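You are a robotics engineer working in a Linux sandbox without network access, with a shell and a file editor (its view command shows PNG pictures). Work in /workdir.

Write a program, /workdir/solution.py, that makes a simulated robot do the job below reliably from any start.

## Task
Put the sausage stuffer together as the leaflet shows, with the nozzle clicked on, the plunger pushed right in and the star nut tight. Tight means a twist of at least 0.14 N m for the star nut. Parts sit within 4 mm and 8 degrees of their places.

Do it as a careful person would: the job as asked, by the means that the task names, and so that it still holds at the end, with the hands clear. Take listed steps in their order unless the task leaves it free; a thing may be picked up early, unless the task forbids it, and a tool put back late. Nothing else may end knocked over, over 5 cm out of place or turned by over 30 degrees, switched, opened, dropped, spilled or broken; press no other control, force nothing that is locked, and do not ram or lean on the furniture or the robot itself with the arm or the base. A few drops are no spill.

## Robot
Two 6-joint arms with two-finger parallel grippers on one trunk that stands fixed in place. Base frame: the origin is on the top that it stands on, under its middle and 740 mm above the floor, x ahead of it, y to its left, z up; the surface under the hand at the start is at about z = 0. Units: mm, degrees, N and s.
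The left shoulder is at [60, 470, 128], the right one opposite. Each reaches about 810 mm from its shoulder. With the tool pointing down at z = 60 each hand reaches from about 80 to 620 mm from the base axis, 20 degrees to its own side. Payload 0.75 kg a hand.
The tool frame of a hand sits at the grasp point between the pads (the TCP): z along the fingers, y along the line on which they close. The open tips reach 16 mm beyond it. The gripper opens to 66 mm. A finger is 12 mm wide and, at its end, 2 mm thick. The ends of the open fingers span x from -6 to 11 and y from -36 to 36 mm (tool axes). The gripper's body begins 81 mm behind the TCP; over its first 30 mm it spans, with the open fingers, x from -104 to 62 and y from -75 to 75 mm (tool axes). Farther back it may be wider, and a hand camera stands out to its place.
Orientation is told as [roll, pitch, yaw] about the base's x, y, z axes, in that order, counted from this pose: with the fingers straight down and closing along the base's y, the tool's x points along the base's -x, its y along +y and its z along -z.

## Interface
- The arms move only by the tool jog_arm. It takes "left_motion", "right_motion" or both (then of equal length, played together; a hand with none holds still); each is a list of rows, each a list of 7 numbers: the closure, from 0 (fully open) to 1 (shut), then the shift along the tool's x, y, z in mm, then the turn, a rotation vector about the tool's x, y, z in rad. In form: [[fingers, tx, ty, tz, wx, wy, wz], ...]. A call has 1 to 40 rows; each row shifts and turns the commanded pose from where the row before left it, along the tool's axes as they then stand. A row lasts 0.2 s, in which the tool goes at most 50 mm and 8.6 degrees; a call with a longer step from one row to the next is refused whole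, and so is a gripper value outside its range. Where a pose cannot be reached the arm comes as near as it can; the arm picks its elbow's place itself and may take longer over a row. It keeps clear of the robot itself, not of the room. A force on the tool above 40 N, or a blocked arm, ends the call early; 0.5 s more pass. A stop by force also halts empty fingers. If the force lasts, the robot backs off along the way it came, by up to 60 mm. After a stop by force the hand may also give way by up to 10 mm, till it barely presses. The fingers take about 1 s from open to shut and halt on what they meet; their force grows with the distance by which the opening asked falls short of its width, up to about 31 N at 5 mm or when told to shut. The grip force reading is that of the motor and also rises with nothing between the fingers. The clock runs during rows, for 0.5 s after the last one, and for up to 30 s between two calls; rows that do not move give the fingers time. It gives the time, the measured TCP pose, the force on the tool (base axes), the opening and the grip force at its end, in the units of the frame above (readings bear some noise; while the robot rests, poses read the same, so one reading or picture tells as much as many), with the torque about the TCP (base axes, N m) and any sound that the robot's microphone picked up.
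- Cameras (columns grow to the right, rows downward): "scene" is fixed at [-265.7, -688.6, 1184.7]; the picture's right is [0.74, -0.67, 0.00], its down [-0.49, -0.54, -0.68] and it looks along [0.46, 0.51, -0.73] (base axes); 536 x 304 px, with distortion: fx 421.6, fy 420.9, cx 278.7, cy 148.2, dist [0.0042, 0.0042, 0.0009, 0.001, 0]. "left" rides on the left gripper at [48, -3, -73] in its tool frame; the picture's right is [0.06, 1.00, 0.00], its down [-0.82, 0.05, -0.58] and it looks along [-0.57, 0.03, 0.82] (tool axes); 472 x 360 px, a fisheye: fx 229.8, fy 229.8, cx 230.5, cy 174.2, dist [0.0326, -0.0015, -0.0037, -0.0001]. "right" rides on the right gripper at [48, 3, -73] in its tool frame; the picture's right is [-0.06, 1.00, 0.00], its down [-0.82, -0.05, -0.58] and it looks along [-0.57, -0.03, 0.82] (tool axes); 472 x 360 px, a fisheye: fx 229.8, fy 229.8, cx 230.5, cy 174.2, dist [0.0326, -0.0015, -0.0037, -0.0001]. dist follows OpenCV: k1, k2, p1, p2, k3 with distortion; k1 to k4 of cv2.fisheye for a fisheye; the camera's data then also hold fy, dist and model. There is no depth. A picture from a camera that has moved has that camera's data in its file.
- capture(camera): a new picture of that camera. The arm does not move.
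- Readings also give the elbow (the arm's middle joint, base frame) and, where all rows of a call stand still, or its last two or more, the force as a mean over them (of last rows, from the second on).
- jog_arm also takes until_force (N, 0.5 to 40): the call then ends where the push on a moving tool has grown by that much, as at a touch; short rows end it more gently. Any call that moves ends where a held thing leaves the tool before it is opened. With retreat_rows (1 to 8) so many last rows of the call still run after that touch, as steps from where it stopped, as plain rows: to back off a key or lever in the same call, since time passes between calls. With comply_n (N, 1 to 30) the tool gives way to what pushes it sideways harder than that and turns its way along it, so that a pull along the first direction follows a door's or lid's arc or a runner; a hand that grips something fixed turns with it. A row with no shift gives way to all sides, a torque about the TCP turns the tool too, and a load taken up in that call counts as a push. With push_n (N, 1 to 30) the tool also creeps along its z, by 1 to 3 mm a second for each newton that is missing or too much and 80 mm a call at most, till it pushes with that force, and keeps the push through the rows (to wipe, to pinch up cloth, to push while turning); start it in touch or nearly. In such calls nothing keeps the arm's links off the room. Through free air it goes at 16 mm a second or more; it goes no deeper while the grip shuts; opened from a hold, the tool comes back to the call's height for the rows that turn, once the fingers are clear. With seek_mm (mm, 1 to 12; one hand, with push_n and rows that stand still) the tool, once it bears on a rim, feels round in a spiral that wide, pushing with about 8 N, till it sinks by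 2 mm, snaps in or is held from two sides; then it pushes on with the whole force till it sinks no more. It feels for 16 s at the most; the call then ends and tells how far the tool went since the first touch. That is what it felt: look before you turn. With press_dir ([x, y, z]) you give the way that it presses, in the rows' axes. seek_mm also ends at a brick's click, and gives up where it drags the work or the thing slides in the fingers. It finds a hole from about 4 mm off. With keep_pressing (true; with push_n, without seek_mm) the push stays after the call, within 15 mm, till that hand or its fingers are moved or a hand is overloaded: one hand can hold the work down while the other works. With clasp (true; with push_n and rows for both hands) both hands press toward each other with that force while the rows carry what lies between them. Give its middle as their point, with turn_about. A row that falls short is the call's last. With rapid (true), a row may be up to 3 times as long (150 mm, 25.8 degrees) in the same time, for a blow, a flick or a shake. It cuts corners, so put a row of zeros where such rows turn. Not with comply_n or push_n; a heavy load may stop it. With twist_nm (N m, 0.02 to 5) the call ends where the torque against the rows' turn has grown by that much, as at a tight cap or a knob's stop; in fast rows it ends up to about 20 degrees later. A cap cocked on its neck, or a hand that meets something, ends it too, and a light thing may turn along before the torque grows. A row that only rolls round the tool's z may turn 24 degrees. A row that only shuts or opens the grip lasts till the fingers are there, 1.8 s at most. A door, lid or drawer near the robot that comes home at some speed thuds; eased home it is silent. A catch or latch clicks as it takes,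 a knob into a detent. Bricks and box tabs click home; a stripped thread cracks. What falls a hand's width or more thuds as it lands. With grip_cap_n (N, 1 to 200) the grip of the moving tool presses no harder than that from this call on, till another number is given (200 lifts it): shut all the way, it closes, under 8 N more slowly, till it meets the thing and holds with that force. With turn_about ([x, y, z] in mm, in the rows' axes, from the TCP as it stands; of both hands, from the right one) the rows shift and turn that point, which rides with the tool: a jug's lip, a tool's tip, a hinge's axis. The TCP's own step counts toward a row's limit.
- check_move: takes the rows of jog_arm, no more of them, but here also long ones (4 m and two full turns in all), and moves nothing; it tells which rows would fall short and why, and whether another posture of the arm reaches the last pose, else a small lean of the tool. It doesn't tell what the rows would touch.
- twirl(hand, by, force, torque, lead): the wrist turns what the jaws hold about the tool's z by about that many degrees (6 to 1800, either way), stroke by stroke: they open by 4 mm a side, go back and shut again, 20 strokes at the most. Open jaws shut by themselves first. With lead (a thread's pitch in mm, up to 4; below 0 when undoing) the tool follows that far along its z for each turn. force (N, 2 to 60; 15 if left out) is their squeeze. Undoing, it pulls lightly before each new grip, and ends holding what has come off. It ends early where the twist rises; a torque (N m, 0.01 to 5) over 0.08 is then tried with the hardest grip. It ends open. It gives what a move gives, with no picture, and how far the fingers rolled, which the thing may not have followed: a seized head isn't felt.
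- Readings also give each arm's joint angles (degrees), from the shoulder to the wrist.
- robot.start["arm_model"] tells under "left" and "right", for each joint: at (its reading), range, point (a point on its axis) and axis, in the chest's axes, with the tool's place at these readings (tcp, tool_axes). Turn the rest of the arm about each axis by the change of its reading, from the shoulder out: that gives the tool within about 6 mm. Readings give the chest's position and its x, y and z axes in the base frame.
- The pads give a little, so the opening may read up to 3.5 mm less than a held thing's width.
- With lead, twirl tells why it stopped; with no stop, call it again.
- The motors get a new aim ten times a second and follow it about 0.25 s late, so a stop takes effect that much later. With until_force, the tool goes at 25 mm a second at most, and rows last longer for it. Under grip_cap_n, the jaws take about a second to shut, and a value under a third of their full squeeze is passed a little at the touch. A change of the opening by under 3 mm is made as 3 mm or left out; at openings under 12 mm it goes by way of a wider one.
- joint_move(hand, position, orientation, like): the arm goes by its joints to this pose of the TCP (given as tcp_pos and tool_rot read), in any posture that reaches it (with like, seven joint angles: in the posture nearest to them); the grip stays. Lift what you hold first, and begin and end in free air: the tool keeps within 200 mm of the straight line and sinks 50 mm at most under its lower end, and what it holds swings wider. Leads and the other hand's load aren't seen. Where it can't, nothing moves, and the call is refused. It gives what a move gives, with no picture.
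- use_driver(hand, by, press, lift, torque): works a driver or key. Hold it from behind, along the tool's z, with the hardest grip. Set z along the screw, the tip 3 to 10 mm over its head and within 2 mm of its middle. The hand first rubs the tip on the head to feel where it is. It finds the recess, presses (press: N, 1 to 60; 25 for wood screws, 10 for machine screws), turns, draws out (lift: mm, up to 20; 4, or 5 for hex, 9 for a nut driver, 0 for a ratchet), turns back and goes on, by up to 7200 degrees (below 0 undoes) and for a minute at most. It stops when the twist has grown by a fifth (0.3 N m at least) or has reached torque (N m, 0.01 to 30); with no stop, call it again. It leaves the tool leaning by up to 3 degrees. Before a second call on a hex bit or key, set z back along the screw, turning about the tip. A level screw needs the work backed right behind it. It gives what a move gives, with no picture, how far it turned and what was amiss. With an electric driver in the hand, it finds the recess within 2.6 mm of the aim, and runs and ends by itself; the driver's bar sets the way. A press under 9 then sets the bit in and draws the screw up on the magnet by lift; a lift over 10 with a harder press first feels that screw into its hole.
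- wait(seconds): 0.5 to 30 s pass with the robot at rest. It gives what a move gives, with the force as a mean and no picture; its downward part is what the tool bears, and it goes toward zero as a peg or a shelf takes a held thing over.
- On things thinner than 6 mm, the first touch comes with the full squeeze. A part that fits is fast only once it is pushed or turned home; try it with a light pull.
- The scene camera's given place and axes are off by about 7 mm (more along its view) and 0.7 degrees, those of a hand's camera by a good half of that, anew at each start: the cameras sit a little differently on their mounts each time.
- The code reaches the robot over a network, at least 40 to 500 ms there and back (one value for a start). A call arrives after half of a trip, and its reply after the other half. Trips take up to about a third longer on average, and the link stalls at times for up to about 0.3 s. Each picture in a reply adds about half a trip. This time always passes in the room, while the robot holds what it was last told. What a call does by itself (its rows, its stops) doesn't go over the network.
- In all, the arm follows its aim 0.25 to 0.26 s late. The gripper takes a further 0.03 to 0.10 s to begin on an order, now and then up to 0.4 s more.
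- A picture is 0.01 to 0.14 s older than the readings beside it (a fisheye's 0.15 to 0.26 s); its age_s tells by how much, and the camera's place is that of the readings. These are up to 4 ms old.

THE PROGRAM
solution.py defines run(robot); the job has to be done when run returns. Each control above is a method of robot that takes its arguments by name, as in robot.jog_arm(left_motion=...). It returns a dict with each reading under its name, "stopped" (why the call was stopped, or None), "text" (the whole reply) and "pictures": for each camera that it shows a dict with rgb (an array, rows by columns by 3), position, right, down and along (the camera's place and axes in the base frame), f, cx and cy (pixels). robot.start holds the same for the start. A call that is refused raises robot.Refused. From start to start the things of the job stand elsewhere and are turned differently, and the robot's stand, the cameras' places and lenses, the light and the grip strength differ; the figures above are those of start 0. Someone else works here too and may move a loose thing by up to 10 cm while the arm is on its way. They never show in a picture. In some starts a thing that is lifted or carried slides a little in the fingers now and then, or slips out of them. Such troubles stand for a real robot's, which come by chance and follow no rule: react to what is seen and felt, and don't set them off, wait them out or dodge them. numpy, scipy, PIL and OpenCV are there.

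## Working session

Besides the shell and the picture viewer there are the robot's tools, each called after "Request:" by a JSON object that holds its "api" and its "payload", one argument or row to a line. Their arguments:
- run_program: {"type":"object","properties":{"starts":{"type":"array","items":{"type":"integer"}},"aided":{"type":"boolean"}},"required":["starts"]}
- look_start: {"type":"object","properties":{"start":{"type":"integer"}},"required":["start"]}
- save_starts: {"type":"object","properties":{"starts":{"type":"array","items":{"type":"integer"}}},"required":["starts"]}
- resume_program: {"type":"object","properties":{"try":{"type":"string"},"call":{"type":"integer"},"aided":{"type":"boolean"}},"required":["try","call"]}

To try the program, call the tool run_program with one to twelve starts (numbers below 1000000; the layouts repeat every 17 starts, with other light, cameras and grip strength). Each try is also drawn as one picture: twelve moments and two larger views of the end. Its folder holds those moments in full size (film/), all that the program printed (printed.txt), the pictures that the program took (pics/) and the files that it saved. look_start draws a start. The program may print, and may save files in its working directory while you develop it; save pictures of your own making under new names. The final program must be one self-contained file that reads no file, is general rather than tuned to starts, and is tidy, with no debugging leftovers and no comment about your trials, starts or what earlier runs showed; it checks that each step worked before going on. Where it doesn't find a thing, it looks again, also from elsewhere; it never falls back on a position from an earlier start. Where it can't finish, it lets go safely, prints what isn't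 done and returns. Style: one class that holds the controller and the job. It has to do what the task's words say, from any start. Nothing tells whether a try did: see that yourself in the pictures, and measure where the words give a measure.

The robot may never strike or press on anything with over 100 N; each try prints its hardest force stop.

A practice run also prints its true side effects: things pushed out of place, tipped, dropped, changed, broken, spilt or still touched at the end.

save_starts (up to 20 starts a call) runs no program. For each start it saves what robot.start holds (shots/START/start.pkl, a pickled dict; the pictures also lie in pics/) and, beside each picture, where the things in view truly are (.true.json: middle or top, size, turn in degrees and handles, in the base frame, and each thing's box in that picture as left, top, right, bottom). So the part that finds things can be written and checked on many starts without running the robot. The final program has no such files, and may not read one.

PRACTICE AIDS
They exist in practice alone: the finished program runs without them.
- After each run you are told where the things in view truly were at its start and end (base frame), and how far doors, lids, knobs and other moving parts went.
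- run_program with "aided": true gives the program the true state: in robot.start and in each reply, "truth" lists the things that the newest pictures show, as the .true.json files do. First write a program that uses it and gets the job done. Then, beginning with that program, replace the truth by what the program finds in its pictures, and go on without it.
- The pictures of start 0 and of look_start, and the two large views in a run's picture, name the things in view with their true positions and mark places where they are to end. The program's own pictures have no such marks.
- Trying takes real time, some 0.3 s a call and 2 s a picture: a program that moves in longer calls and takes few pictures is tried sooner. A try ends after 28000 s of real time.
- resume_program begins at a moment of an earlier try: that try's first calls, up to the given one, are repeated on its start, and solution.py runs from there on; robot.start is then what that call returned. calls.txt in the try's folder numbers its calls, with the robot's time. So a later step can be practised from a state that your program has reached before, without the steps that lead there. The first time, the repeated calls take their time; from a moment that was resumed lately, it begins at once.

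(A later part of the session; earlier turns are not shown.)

```bash
cd /workdir && ls && wc -l src/*.py && cat mk.sh && cat src/a_geo.py src/b_shape.py src/c_things.py
```

```text
__pycache__
lg.sh
mk.sh
pics
runs
shots
solution.py
src
st.sh
start0
tmp
   75 src/a_geo.py
  125 src/b_shape.py
  127 src/c_find.py
  101 src/c_things.py
  162 src/c_vision.py
   79 src/d_arm.py
  164 src/e_motion.py
  134 src/f_look.py
  284 src/g_hand.py
  343 src/h_job.py
 1594 total
cd /workdir; cat src/a_geo.py src/b_shape.py src/c_things.py src/c_vision.py src/c_find.py src/[d-h]_*.py "$@" > solution.py; python3 -m py_compile solution.py
"""Puts the sausage stuffer together: barrel, nozzle, plunger, lever and star nut.

The parts are found by fitting outline models to the hand cameras' pictures. The stuffer's base
serves as the calibration target for both arms. Units are mm, degrees, N and s; poses are 4 x 4
matrices in the robot's base frame unless told otherwise.
"""
import itertools
from types import SimpleNamespace as Record

import cv2
import numpy as np
from scipy.spatial import ConvexHull
from scipy.spatial.transform import Rotation

X, Y, Z = np.eye(3)


# ---------------------------------------------------------------- poses

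def frame(rotation=np.eye(3), origin=(0, 0, 0)):
    pose = np.eye(4)
    pose[:3, :3], pose[:3, 3] = rotation, origin
    return pose


def shift(x=0.0, y=0.0, z=0.0):
    return frame(origin=(x, y, z))


def twist(step):
    """The pose given by a shift and a rotation vector (rad)."""
    return frame(cv2.Rodrigues(np.array(step[3:], float))[0], step[:3])


def untwist(pose):
    return np.r_[pose[:3, 3], Rotation.from_matrix(pose[:3, :3]).as_rotvec()]


def turn(axis, degrees):
    return twist(np.r_[0, 0, 0, axis * np.radians(degrees)])


def inv(pose):
    return frame(pose[:3, :3].T, -pose[:3, :3].T @ pose[:3, 3])


def apply(pose, points):
    return np.asarray(points, float) @ pose[:3, :3].T + pose[:3, 3]


def adjoint(pose):
    """Carries a small twist from the pose's own axes into those of its parent."""
    rotation = pose[:3, :3]
    return np.block([[rotation, np.cross(pose[:3, 3], rotation.T).T], [0 * rotation, rotation]])


def unit(vectors):
    return vectors / (np.linalg.norm(vectors, axis=-1, keepdims=True) + 1e-12)


def angle(first, second):
    return np.degrees(np.arccos(np.clip(unit(first) @ unit(second), -1, 1)))


def heading(vector):
    return np.degrees(np.arctan2(vector[1], vector[0]))


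def spread(mm, degrees):
    """The covariance of a twist with these deviations (one number, or one for each axis)."""
    return np.diag(np.r_[np.ones(3) * mm, np.ones(3) * np.radians(degrees)] ** 2)


def between(first, second, share):
    return first @ twist(untwist(inv(first) @ second) * share)


# ---------------------------------------------------------------- shapes
# A shape has `edges` (samples: point, tangent and the normals of the two faces that meet there),
# `rings` (slices of round surfaces: centre, axis, radius, and the normal's axial and radial part),
# `skin` (points on both), `hulls` (the planes of its convex pieces) and `corners` (their points).

SAMPLE_STEP = 2.5


def shape(edges=(), rings=(), corners=()):
    edges, rings = np.array(edges, float).reshape(-1, 4, 3), np.array(rings, float).reshape(-1, 9)
    centre, axis, radius = rings[::2, :3], rings[::2, 3:6], rings[::2, 6:7]
    across = unit(np.cross(axis, (1, 2, 3)))
    skin = [edges[::2, 0]] + [centre + radius * (x * across + y * np.cross(axis, across)) for x, y, _ in circle(1)]
    return Record(edges=edges, rings=rings, skin=np.concatenate(skin), corners=list(corners),
                  hulls=[np.unique(ConvexHull(c).equations.round(6), axis=0) for c in corners])


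def edge(start, end, first, second):
    count = max(1, round(np.linalg.norm(end - start) / SAMPLE_STEP))
    return [(start + (end - start) * (k + 0.5) / count, unit(end - start), first, second) for k in range(count)]


def block(corners):
    """A convex solid with flat faces."""
    hull, edges = ConvexHull(corners), []
    for k, (face, neighbours) in enumerate(zip(hull.simplices, hull.neighbors)):
        for other in neighbours[neighbours > k]:
            normals = hull.equations[[k, other], :3]
            if angle(*normals) > 12:
                edges += edge(*hull.points[np.intersect1d(face, hull.simplices[other])], *normals)
    return shape(edges, corners=[hull.points])


def box(xs, ys, zs):
    return block(list(itertools.product(xs, ys, zs)))


def circle(radius, count=16):
    around = (np.arange(count) + 0.5) * 2 * np.pi / count
    return radius * np.c_[np.cos(around), np.sin(around), 0 * around]


def rim(outline, normal):
    """The mouth of a hole in a face with this normal."""
    outline = np.array(outline, float)
    return shape([e for start, end in zip(outline, np.roll(outline, -1, 0)) for e in edge(start, end, normal, normal)])


def lathe(*profile):
    """A round solid about z, from its (height, radius) pairs in rising order."""
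    profile = np.array(profile, float)
    runs = np.diff(profile, axis=0)
    normals = unit(np.c_[-runs[:, 1], runs[:, 0]])
    edges, rings, corners = [], [], []
    for (height, radius), first, second in zip(profile[1:], normals, normals[1:]):
        if angle(first, second) > 30:
            edges += [(radius * out + height * Z, np.cross(Z, out), first[0] * Z + first[1] * out, second[0] * Z + second[1] * out)
                      for out in circle(1, max(12, int(2 * np.pi * radius / SAMPLE_STEP)))]
    for start, run, normal in zip(profile, runs, normals):
        if normal[1] > 0.3:
            count = max(1, round(run[0] / SAMPLE_STEP))
            rings += [(0, 0, height, *Z, radius, *normal) for height, radius in start + np.outer(np.arange(count) + 0.5, run / count)]
            corners.append(np.concatenate([circle(radius) + height * Z for height, radius in (start, start + run)]))
    return shape(edges, rings, corners)


def moved(body, pose):
    edges, rings = body.edges @ pose[:3, :3].T, body.rings.copy()
    edges[:, 0] += pose[:3, 3]
    rings[:, :3], rings[:, 3:6] = apply(pose, rings[:, :3]), rings[:, 3:6] @ pose[:3, :3].T
    return shape(edges, rings, [apply(pose, c) for c in body.corners])


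def gap(body, points):
    """About how far each point lies outside the shape; below zero inside."""
    return np.min([(points @ h[:, :3].T + h[:, 3]).max(1) for h in body.hulls], axis=0)


def apart(firsts, seconds):
    """About how far apart two lists of (shape, pose) pairs are, up to 40 mm; below zero where they overlap."""
    least = 40.0
    for (body, pose), (other, place) in (*itertools.product(firsts, seconds), *itertools.product(seconds, firsts)):
        points, corners = apply(inv(pose) @ place, other.skin), np.concatenate(body.corners)
        near = ((points > corners.min(0) - max(least, 0)) & (points < corners.max(0) + max(least, 0))).all(1)
        if near.any():
            least = min(least, gap(body, points[near]).min())
    return least


def joined(*bodies, fused=False):
    """Several shapes as one. Fused ones show no edge where they touch."""
    edges = [b.edges[np.all([gap(o, b.edges[:, 0]) > 0.05 for o in bodies if o is not b], axis=0)] if fused else b.edges
             for b in bodies]
    return shape(np.concatenate(edges), np.concatenate([b.rings for b in bodies]), [c for b in bodies for c in b.corners])


def outline(body, eye):
    """The samples of a shape that show as edges from this point: points and tangents."""
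    points, tangents, first, second = body.edges.transpose(1, 0, 2)
    sight = unit(eye - points)
    facing = np.maximum((first * sight).sum(1), (second * sight).sum(1)) > 0.02
    found = [(points[facing], tangents[facing])]
    centre, axis, (radius, axial, radial) = body.rings[:, :3], body.rings[:, 3:6], body.rings[:, 6:].T[..., None]
    height = ((eye - centre) * axis).sum(1, keepdims=True)
    across = eye - centre - height * axis
    cosine = (radius - height * axial / radial) / np.linalg.norm(across, axis=1, keepdims=True)
    grazed = abs(cosine[:, 0]) < 0.98
    for side in (1, -1):
        out = cosine * unit(across) + side * np.sqrt(np.maximum(1 - cosine ** 2, 0)) * np.cross(axis, unit(across))
        found.append(((centre + radius * out)[grazed], (radial * axis - axial * out)[grazed]))
    return [np.concatenate(column) for column in zip(*found)]


def hidden(body, eye, points, margin):
    """Which of the points the shape, grown by the margin, hides from the eye."""
    result = np.zeros(len(points), bool)
    for hull in body.hulls:
        slope = (points - eye) @ hull[:, :3].T
        crossing = -(hull[:, :3] @ eye + hull[:, 3] - margin) / np.where(slope == 0, 1e-9, slope)
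        enters = np.where(slope < 0, crossing, 0).max(1)
        leaves = np.where(slope >= 0, crossing, np.inf).min(1)
        result |= (enters < leaves) & (enters < 1)
    return result


# ---------------------------------------------------------------- the things
# The base's x runs along the barrel toward the lever's post. Each long part has its x the same way
# as it lies on the base, but the lever, whose x runs from its hole to its handle.

ALONG_X = turn(Y, 90)
BASE_HEIGHT = 2.5    # of the board's lower edge over the table
BOARD_TOP, POST_TOP = 17.2, 72.4
BORE_Y, BORE_Z = -16.85, 65.2
STUD = np.array([128.0, 53.1, 91.7])    # its tip
PIN = np.array([92.6, 0.0, 0.0])    # on the plunger
HOLE = np.array([-110.5, 0.0, -3.0])    # in the lever, at its lower face
HUB = np.array([0.0, 0.0, -11.0])    # the nut's lower end
TIGHT, FIRM = 0.14, 0.3    # N m: the least twist for the nut, and the one aimed at


def cradle(xs, ys, slot, floor, top, bevel):
    """A plate that stands on the board, with a slot about the barrel's axis."""
    ears = [block([(x, y, z) for x in xs for y, z in ((end, floor), (end, top), (BORE_Y + side * slot, floor),
                                                      (BORE_Y + side * slot, top - bevel), (BORE_Y + side * (slot + bevel), top))])
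            for side, end in zip((-1, 1), ys)]
    return joined(box(xs, ys, (BOARD_TOP, floor)), *ears, fused=True)


def finger(side):
    """A finger's hull in tool axes when the grip is shut."""
    corners = [(-1.3, 0, 16), (9.1, 0, 16), (-1.3, 1.5, 16), (9.1, 1.5, 16), (-6.5, 0, 0), (12, 0, 0),
               (-25, 7, -53), (19.5, 5.8, -38), (17, 21.7, -25), (27, 6.6, -56), (27, 28, -56), (-25, 24, -56),
               (-25, 8, -81), (-25, 30, -81), (27, 8, -81), (27, 30, -81)]
    return block(np.array(corners) * (1, side, 1))


def fingertips(width):
    """The ends of both fingers, as they show in the hand's own camera."""
    corners = [(x, y, 16) for x in (-1.3, 9.1) for y in (0, 0.2)]
    corners += [(-14.8, 3.4, -25), (-14.8, 8.4, -25), (16.3, 4.6, -25), (16.3, 21.7, -25)]
    tips = joined(*[block((corners + Y * width / 2) * (1, side, 1)) for side in (1, -1)])
    tips.edges = tips.edges[tips.edges[:, 0, 2] > -23]
    return tips


FINGERS = {side: finger(side) for side in (1, -1)}
GRIPPER_BODY = box((-40, 62), (-75, 75), (-200, -81))
WRIST = joined(box((-104, 62), (-75, 75), (-111, -81)), box((-50, 50), (-50, 50), (-230, -111)), box((35, 62), (-17, 17), (-81, -60)))
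TRUNK = lathe((0, 0), (0, 48), (70, 48), (70, 25), (500, 25), (500, 0))
SLOT = [(x, side * y, 0) for side in (1, -1) for x, y in ((-48.1, 4.9), (-17.2, 4.9), (-14.2, 1.8))[::side]]
SHAPES = {
    "base": joined(
        box((-161, 161), (-81.5, 81.4), (0, BOARD_TOP)),
        cradle((-135.75, -128.05), (-50.7, 17), 12.7, 53.5, 85.4, 3.9),
        cradle((-18.8, -11), (-60.65, 26.95), 28.8, 37.2, 77, 3.8),
        cradle((43.2, 55), (-78.8, 11), 8.9, 56.1, POST_TOP, 2.9),
        moved(lathe((BOARD_TOP, 0), (BOARD_TOP, 17.3), (22.7, 17.3), (22.7, 11.7), (POST_TOP, 11.7), (POST_TOP, 3.7),
                    (STUD[2] - 0.5, 3.7), (STUD[2] - 0.5, 0)), shift(*STUD[:2]))),
    "leaflet": joined(block([(x, y, z) for x in (-215, 215) for y, z in ((0, 0), (40, 0), (165, 268), (193, 250))]),
                      box((-215, 215), (40, 193), (0, 1))),
    "barrel": moved(joined(
        lathe((-78, 0), (-78, 10), (-76.3, 11.65), (-63.5, 11.65), (-63.5, 15), (-61.3, 15), (-61.3, 12), (-51.4, 12), (-51.4, 25.9),
              (-49.4, 27.9), (47.3, 27.9), (50.2, 33), (53.4, 33), (53.4, 27.9), (78, 27.9), (78, 0)),
        rim(circle(8.8, 20) - 78 * Z, -Z), rim(circle(25, 60) + 78 * Z, Z)), ALONG_X),
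    "nozzle": moved(lathe((-42.5, 0), (-42.5, 7.9), (-1.8, 9.4), (18.3, 16.95), (42.5, 16.95), (42.5, 0)), ALONG_X),
    "plunger": joined(
        moved(lathe((-108, 0), (-108, 19.4), (-104.3, 23.5), (-82, 23.5), (-82, 0)), ALONG_X),
        box((-82, 108), (-7.75, 7.75), (-7.5, 7.5)),
        moved(lathe((7.5, 3.85), (22.6, 3.85), (25.8, 2), (25.8, 0)), shift(*PIN))),
    "lever": joined(
        block([(x, side * y, z) for x, y in ((-124.5, 8.2), (-120.7, 12), (60, 12)) for side in (1, -1) for z in (-3, 3)]),
        box((60, 124.4), (-10.9, 10.9), (-5, 4.1)),
        *[rim(np.array(points) + side * 3 * Z, side * Z) for side in (1, -1) for points in (circle(4.7, 12) + HOLE * X, SLOT)]),
    "nut": joined(
        block([apply(turn(Z, 60 * k + side * 3.2), (17.05, 0, z)) for k in range(6) for side in (1, -1) for z in (-2.2, 10.1)]),
        lathe((HUB[2], 0), (HUB[2], 8.5), (-2.2, 8.5)), rim(circle(4.15, 10) + HUB, -Z)),
}
# For each part: the heights at which it is looked for (lying on the table, on its rest), its width in
# the grip, how far the fingers open for it, where along it and facing which way it is taken, how far
# the fingertips reach below its middle, the lean that suits the hand, its symmetry, and the share of
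# its edges that shows at least when it is held.
PARTS = {
    "barrel": Record(heights=(30, 41), width=55, gape=66, spots=(0,), facing=0, depth=10, lean=10,
                     round=True, sides=1, shows=0.5),
    "nozzle": Record(heights=(16, 30), width=33, gape=56, spots=(23,), facing=0, depth=7, lean=20,
                     round=True, sides=1, shows=0.65),
    "plunger": Record(heights=(18, 30), width=15, gape=40, spots=(15, 0, 28), facing=180, depth=11, lean=20,
                      round=False, sides=1, shows=0.45),
    "lever": Record(heights=(6, 18), width=23, gape=40, spots=(5, 15, -5, 25, -15, 35, -25), facing=180, depth=4.3, lean=5,
                    round=False, sides=1, shows=0.6),
    "nut": Record(heights=(11,), width=31, gape=50, spots=(0,), facing=0, depth=5, lean=15,
                  round=False, sides=6, shows=0.42),
}
REST_HEIGHT = 32.0    # the parts' rests have no model; none is higher than this


def lever_seat(pin):
    """Where the lever lies on the base when the plunger's pin stands at this point."""
    return shift(*STUD[:2], POST_TOP) @ turn(Z, heading(pin - STUD)) @ shift(*-HOLE)


SEATS = {"barrel": shift(-75.9, BORE_Y, BORE_Z), "nozzle": shift(-180.5, BORE_Y, BORE_Z), "plunger": shift(-16, BORE_Y, BORE_Z - 0.7),
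         "nut": shift(*STUD[:2], POST_TOP + 6) @ shift(*-HUB)}
SEATS["lever"] = lever_seat(apply(SEATS["plunger"], PIN))
```

```bash
cd /workdir && cat src/c_vision.py src/c_find.py
```

```text
# ---------------------------------------------------------------- pictures

CHANNEL_WEIGHTS = np.float32([1, 2, 2])    # of brightness, redness and blueness


def project(view, points):
    """The pixels of points given in the camera's axes."""
    k = view.lens["dist"]
    radius = np.hypot(points[..., 0], points[..., 1]) + 1e-9
    off_axis = np.arctan2(radius, points[..., 2])
    square = np.minimum(off_axis, 1.45) ** 2
    scale = off_axis * (1 + square * (k[0] + square * (k[1] + square * (k[2] + square * k[3])))) / radius
    return points[..., :2] * scale[..., None] * (view.lens["f"], view.lens["fy"]) + (view.lens["cx"], view.lens["cy"])


def sample(image, pixels, outside=0):
    """Reads an image between its pixels; `pixels` is an array of rows by columns by 2."""
    return cv2.remap(image, pixels.astype(np.float32), None, cv2.INTER_LINEAR, borderValue=(outside,) * 4)


def make_view(picture):
    """A picture with its camera's pose as read. Tones are told by ratios (`colour`), edges by `light`."""
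    rgb = cv2.GaussianBlur(picture["rgb"].astype(np.float32), (0, 0), 0.7) + 12
    colour, light = (np.dstack([image.mean(2), image[..., 0] - image[..., 1], image[..., 2] - image[..., 1]])
                     for image in (np.log(rgb), rgb ** 1.5))
    axes = Rotation.from_matrix(np.array([picture["right"], picture["down"], picture["along"]]).T).as_matrix()
    rows, columns = np.indices(rgb.shape[:2])
    free = np.hypot(columns - picture["cx"], rows - picture["cy"]) < 1.13 * picture["f"]    # the lens's circle
    foot = 42 if np.percentile(picture["rgb"][-6:], 90) < 45 else 3    # the gripper's body may show at the lower edge
    free[:3] = free[-foot:] = free[:, :3] = free[:, -3:] = False
    return Record(lens=picture, colour=colour, light=light * CHANNEL_WEIGHTS, blocked=np.uint8(~free),
                  read=frame(axes, picture["position"]), edge_maps=None, tones=None)


def block_out(view, body, pose, pixels):
    """Marks where a shape covers the picture, with a border of so many pixels."""
    cover, into = np.zeros_like(view.blocked), inv(view.pose) @ pose
    for corners in body.corners:
        facets = apply(into, corners[ConvexHull(corners).simplices])
        shares = np.linspace(0, 1, 8, endpoint=False)[:, None]
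        borders = facets[:, :, None] + shares * (np.roll(facets, -1, 1) - facets)[:, :, None]
        for border in borders.reshape(len(facets), -1, 3):
            if border[:, 2].max() > 0:
                border[:, 2] = np.maximum(border[:, 2], 0)
                cv2.fillPoly(cover, [np.round(project(view, border)).astype(np.int32)], 1)
    view.blocked |= cv2.dilate(cover, cv2.getStructuringElement(cv2.MORPH_ELLIPSE, (2 * pixels + 1,) * 2))


def seen_edges(view, body, pose, hiders):
    """The edge samples that the view should show: points, pixels, normals and weights."""
    into = inv(view.pose) @ pose
    eye = inv(into)[:3, 3]
    points, tangents = outline(body, eye)
    pixels = project(view, apply(into, points))
    keep = sample(view.blocked, pixels[None], 1)[0] == 0
    keep[keep] = ~hidden(body, eye, points[keep], -0.35)
    for other, place in hiders:
        relative = inv(place) @ pose
        keep[keep] = ~hidden(other, apply(relative, eye), apply(relative, points[keep]), 0.7)
    points, pixels = points[keep], pixels[keep]
    along = (project(view, apply(into, points + 0.1 * tangents[keep])) - pixels) * 10 * SAMPLE_STEP
    return Record(points=points, pixels=pixels, normals=unit(along[:, ::-1] * (1, -1)), into=into,
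                  weights=np.minimum(np.linalg.norm(along, axis=1) / 4, 1.5))


def strength(step):
    """How surely a step of this contrast is an edge, from 0 to 1."""
    return step ** 2 / (step ** 2 + 0.1 ** 2)


def nearest_edges(view, seen, reach):
    """For each expected edge sample, how many pixels to its side the picture has an edge, and how surely."""
    offsets = np.arange(-int(2.5 * reach) - 2, int(2.5 * reach) + 2.1, 0.5)
    lines = seen.pixels[:, None] + offsets[:, None] * seen.normals[:, None]
    aside = seen.normals[:, None, ::-1] * (1, -1)
    profiles = sum(sample(view.light, lines + k * aside) for k in (-1, 0, 1))
    steps = np.linalg.norm(profiles[:, 4:] - profiles[:, :-4], axis=2)
    before, middle, after = steps[:, :-2], steps[:, 1:-1], steps[:, 2:]
    peaks = (middle >= before) & (middle > after) & (sample(view.blocked, lines, 1)[:, 3:-3] == 0)
    places = offsets[3:-3] + 0.25 * np.clip((before - after) / np.minimum(before + after - 2 * middle, -1e-6), -1, 1)
    scores = peaks * strength(1.3 * middle / (profiles[:, 5:-1, 0] + profiles[:, 1:-5, 0] + 1)) * np.exp(-0.5 * (places / reach) ** 2)
    best = np.arange(len(scores)), scores.argmax(1)
    return places[best], scores[best] * seen.weights


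def edge_terms(view, body, pose, hiders, reach):
    """Matches a shape's edges to the picture, looking about `reach` pixels to their sides.

    Gives the normal equations for a twist of the pose, the weight of the edges that were found and
    that of all edges in view.
    """
    seen = seen_edges(view, body, pose, hiders)
    if len(seen.points) < 8:
        return np.zeros((6, 6)), np.zeros(6), 0.0, 0.0
    places, weights = nearest_edges(view, seen, reach)
    slopes = np.stack([((project(view, apply(seen.into, seen.points + 0.05 * axis)) - seen.pixels) * seen.normals).sum(1) / 0.05
                       for axis in (X, Y, Z)], axis=1)
    slopes = np.c_[slopes, np.cross(seen.points, slopes)]
    weighted = slopes.T * weights / (1.5 * reach) ** 2
    return weighted @ slopes, weighted @ places, weights.sum(), seen.weights.sum()


def fit(body, pose, views, hiders, prior, reaches=(4, 3, 2, 1.5, 1, 1, 1)):
    """Fits a shape's pose to its edges in the views, each of whose cameras may be off by its slack.

    `prior` is the covariance of the given pose in its own axes. The result has the pose, the share
    of the edges that were found (`support`), their `weight` and the pose's `information`.
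    """
    start, own = pose, np.zeros((len(views), 6))
    for reach in reaches:
        information, pull, terms, found, total = np.zeros((6, 6)), np.zeros(6), [], 0.0, 1e-9
        for view, offset in zip(views, own):
            matrix, vector, weight, size = edge_terms(view, body, pose @ twist(offset), hiders, reach)
            carry = adjoint(inv(pose) @ view.pose)
            slack = carry @ view.slack @ carry.T
            give = np.linalg.inv(np.eye(6) + matrix @ slack)
            terms.append((slack, give @ matrix, give @ (vector + matrix @ offset)))
            information, pull, found, total = information + terms[-1][1], pull + terms[-1][2], found + weight, total + size
        stiffness = np.linalg.inv(prior)
        step = np.linalg.solve(information + stiffness, pull - stiffness @ untwist(inv(start) @ pose))
        pose = pose @ twist(step)
        own = [slack @ (vector - matrix @ step) for slack, matrix, vector in terms]
    return Record(pose=pose, support=found / total, weight=found, information=(information + information.T) / 2)


def edge_maps(view):
    """For eight directions, how much of an edge runs across that direction near each pixel."""
    if view.edge_maps is None:
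        right, down = (cv2.Sobel(view.colour * CHANNEL_WEIGHTS, -1, *order) / 4 for order in ((1, 0), (0, 1)))
        maps = np.array([strength(np.linalg.norm(right * np.cos(a) + down * np.sin(a), axis=2)) for a in np.arange(8) * np.pi / 8])
        maps = np.array([cv2.GaussianBlur(m, (0, 0), 1.2) for m in maps - 0.7 * np.roll(maps, 4, axis=0)])
        view.edge_maps = np.where(view.blocked, 0.15, maps)
    return view.edge_maps


def best_match(body, pose, views, hiders, doubt):
    """Of many poses scattered about the given one, with the covariance `doubt`, the one that matches best."""
    chance = np.random.default_rng(0)
    for scale in (1.2, 0.4):
        steps = np.r_[np.zeros((1, 6)), chance.multivariate_normal(np.zeros(6), doubt * scale ** 2, 1500, check_valid="ignore")]
        trials = np.tile(np.eye(4), (len(steps), 1, 1))
        trials[:, :3, :3], trials[:, :3, 3] = Rotation.from_rotvec(steps[:, 3:]).as_matrix(), steps[:, :3]
        trials, scores = pose @ trials, np.zeros(len(steps))
        for view in views:
            seen, maps = seen_edges(view, body, pose, hiders), edge_maps(view)
            pick = slice(None, None, len(seen.points) // 250 + 1)
            into = inv(view.pose) @ trials
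            pixels = project(view, seen.points[pick] @ into[:, :3, :3].transpose(0, 2, 1) + into[:, None, :3, 3])
            pixels = np.clip(np.round(pixels).astype(int), 0, np.array(maps.shape[:0:-1]) - 1)
            bins = np.round(np.arctan2(*seen.normals[pick].T[::-1]) * 8 / np.pi).astype(int) % 8
            scores += maps[bins, pixels[..., 1], pixels[..., 0]] @ seen.weights[pick] * pick.step
        pose = trials[np.argmax(scores)]
    return pose


def match(body, pose, views, hiders, doubt):
    """Finds a shape near a pose that is known only roughly."""
    fits = [fit(body, best_match(body, pose, views, hiders, doubt), views, hiders, doubt),
            fit(body, pose, views, hiders, doubt, (9, 7, 5, 4, 3, 2, 1.5, 1, 1, 1))]
    return max(fits, key=lambda result: result.weight * result.support)


# ---------------------------------------------------------------- searching the table

CELL = 3.0
TABLE = np.stack(np.meshgrid(np.arange(30, 721, CELL), np.arange(-600, 661, CELL)), axis=-1)

# For each thing, slices of its shape: the tone, the slice's height in the shape, and how much the
# same tone just outside the slice speaks against it.
LOOKS = {
    "base": (("board", 15, 1.0), ("red", 45, 0.0)),
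    "leaflet": (("paper", 3, 1.0), ("paper", 60, 0.0)),
    "barrel": (("steel", 0, 1.0),),
    "nozzle": (("white", 0, 1.0),),
    "plunger": (("cream", 0, 1.0),),
    "lever": (("red", 0, 1.0), ("board", 3.5, 0.5)),
    "nut": (("black", 4, 1.5),),
}
# How far off a pose found by tones alone may be.
ROUGH = {
    "base": spread((6, 6, 12), (3, 3, 2)),
    "barrel": spread((16, 5, 5), (0.1, 1.5, 4)),
    "nozzle": spread(5, (0.1, 3, 4)),
    "plunger": spread((16, 4, 5), (3, 2, 3)),
    "lever": spread((20, 4, 5), (8, 2, 3)),
    "nut": spread(4, (1, 1, 20)),
}


def ramp(values, low, high):
    return np.clip((values - low) / (high - low), 0, 1)


def tones(view):
    """How well each pixel suits each material, judged against the bare table around it."""
    if view.tones is None:
        colour = view.colour
        bare = (abs(colour[..., 1:] - (0.14, -0.22)) < 0.11).all(2) & (view.blocked == 0) & (colour[..., 0] > 4.2)
        usual = np.median(colour[bare], axis=0) if bare.sum() > 500 else np.float32([4.95, 0.14, -0.22])
        bare = (bare & (abs(colour - usual) < (0.4, 0.07, 0.07)).all(2)).astype(np.float32)[..., None]
        sums = cv2.GaussianBlur(np.dstack([bare * (colour - usual), bare]), (0, 0), 22)
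        light, red, blue = (colour - usual - sums[..., :3] / (sums[..., 3:] + 0.03)).transpose(2, 0, 1)
        view.tones = {
            "red": ramp(red + blue, 0.35, 0.6),
            "board": ramp(red + 0.3 * blue, 0.08, 0.18) * ramp(-light, 0.1, 0.3),
            "white": ramp(light, 0.05, 0.25) * ramp(blue - red, 0.1, 0.22),
            "paper": ramp(light, -0.7, -0.4) * ramp(blue - red, 0.1, 0.22) * ramp(red, -0.3, -0.22),
            "steel": ramp(blue - red - 0.3 * np.minimum(light, 0), 0.04, 0.14) * ramp(light, -2.2, -1.5) * ramp(-light, -0.4, -0.2),
            "cream": ramp(light - 1.5 * blue - red, 0.08, 0.25) * ramp(-red, -0.09, -0.04) * ramp(-blue, -0.12, -0.06),
            "black": ramp(-light, 0.7, 1.1) * ramp(-red, -0.3, -0.15),
            "wood": ramp(red + 0.3 * blue, 0.12, 0.2) * ramp(-red - blue, -0.45, -0.3),
            "table": ramp(-abs(red), -0.14, -0.08) * ramp(-abs(blue), -0.14, -0.08) * ramp(light, -0.7, -0.45),
        }
    return view.tones


def top_view(views, tone, height, hiders):
    """A tone as it lies in a level plane over the table; near views count the most."""
    points, total, weights = np.dstack([TABLE, np.full(TABLE.shape[:2], height)]), 0.0, 0.0
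    for view in views:
        local = apply(inv(view.pose), points)
        pixels = project(view, local)
        weight = (sample(view.blocked, pixels, 1) == 0) * (300 / np.maximum(np.linalg.norm(local, axis=2), 250)) ** 4
        for body, pose in hiders:
            eye, corners = apply(inv(pose), view.pose[:3, 3]), np.concatenate(body.corners)
            behind = weight > 0.01
            behind[behind] = hidden(box(*zip(corners.min(0), corners.max(0))), eye, apply(inv(pose), points[behind]), 4.0)
            weight[behind] *= ~hidden(body, eye, apply(inv(pose), points[behind]), 4.0)
        total, weights = total + weight * sample(tones(view)[tone].astype(np.float32), pixels), weights + weight
    return np.float32(total / (weights + 0.05))


def section(name, level):
    """A level slice of a thing on a square grid: the grid's points and their distances from the thing."""
    size = int(np.linalg.norm(np.concatenate(SHAPES[name].corners)[:, :2], axis=1).max() / CELL) + 6
    steps = np.arange(-size, size + 1) * CELL
    points = np.stack(np.meshgrid(steps, steps, level), axis=-1)[:, :, 0]
    return points, gap(SHAPES[name], points.reshape(-1, 3)).reshape(points.shape[:2])


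def candidates(views, name, height, hiders, count):
    """The likeliest level poses of a thing at this height, by its tones."""
    yaws = np.array({"nut": (0, 30), "leaflet": range(-108, -71, 3)}.get(name, range(0, 360, 6)))
    scores = 0.0
    for tone, level, against in LOOKS[name]:
        distance, plan = section(name, level)[1], top_view(views, tone, height + level, hiders)
        inside, halo = distance < -0.5, (distance > 5) & (distance < 14) & (cv2.dilate(np.uint8(distance < 0), np.ones((11, 11))) > 0)
        kernel, middle = np.float32(inside / inside.sum() - against * halo / halo.sum()), (len(distance) // 2,) * 2
        scores = scores + np.array([cv2.filter2D(plan, -1, cv2.warpAffine(kernel, cv2.getRotationMatrix2D(middle, -yaw, 1), kernel.shape),
                                                 borderType=cv2.BORDER_CONSTANT) for yaw in yaws.tolist()]) / len(LOOKS[name])
    found = []
    while len(found) < count and scores.max() > 0.25:
        k, row, column = np.unravel_index(scores.argmax(), scores.shape)
        found.append(shift(*TABLE[row, column], height) @ turn(Z, yaws[k]))
        scores[abs((yaws - yaws[k] + 180) % 360 - 180) < 60, max(row - 12, 0):row + 13, max(column - 12, 0):column + 13] = 0
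    return found


def recognise(name, pose, view, hiders, doubt):
    """Matches a thing to one view, whose pose is taken as right; `merit` is zero unless it is there."""
    view = Record(**{**vars(view), "slack": np.zeros((6, 6)), "edge_maps": edge_maps(view), "tones": tones(view)})
    if len(seen_edges(view, SHAPES[name], pose, hiders).points) < 10:
        return Record(pose=pose, merit=0.0, support=0.0, weight=0.0, likeness=0.0)
    found, shares = match(SHAPES[name], pose, [view], hiders, doubt), []
    for tone, level, _ in LOOKS[name]:
        points, distance = section(name, level)
        pixels = project(view, apply(inv(view.pose) @ found.pose, points[distance < -0.5]))[None]
        free = sample(view.blocked, pixels, 1) == 0
        shares += [sample(view.tones[tone].astype(np.float32), pixels)[free].mean()] if free.sum() > 5 else []
    found.likeness = np.mean(shares) if shares else 0.0
    found.merit = found.weight * found.support * found.likeness * (found.support > 0.5 and found.likeness > 0.3 and found.weight > 12)
    return found


def search(name, heights, views, hiders):
    """The pose in which the views show a thing best, or None."""
    fits = []
    for height in heights:
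        for pose in candidates(views, name, height, hiders, 4):
            view = max(views, key=lambda view: seen_edges(view, SHAPES[name], pose, hiders).weights.sum())
            fits.append(recognise(name, pose, view, hiders, ROUGH[name]))
    return max((found for found in fits if found.merit), key=lambda found: found.merit, default=None)


def plan_at(plan, points):
    """Reads a top view at these points of the table."""
    return sample(plan, (np.atleast_2d(points)[None, :, :2] - TABLE[0, 0]) / CELL)[0]
```

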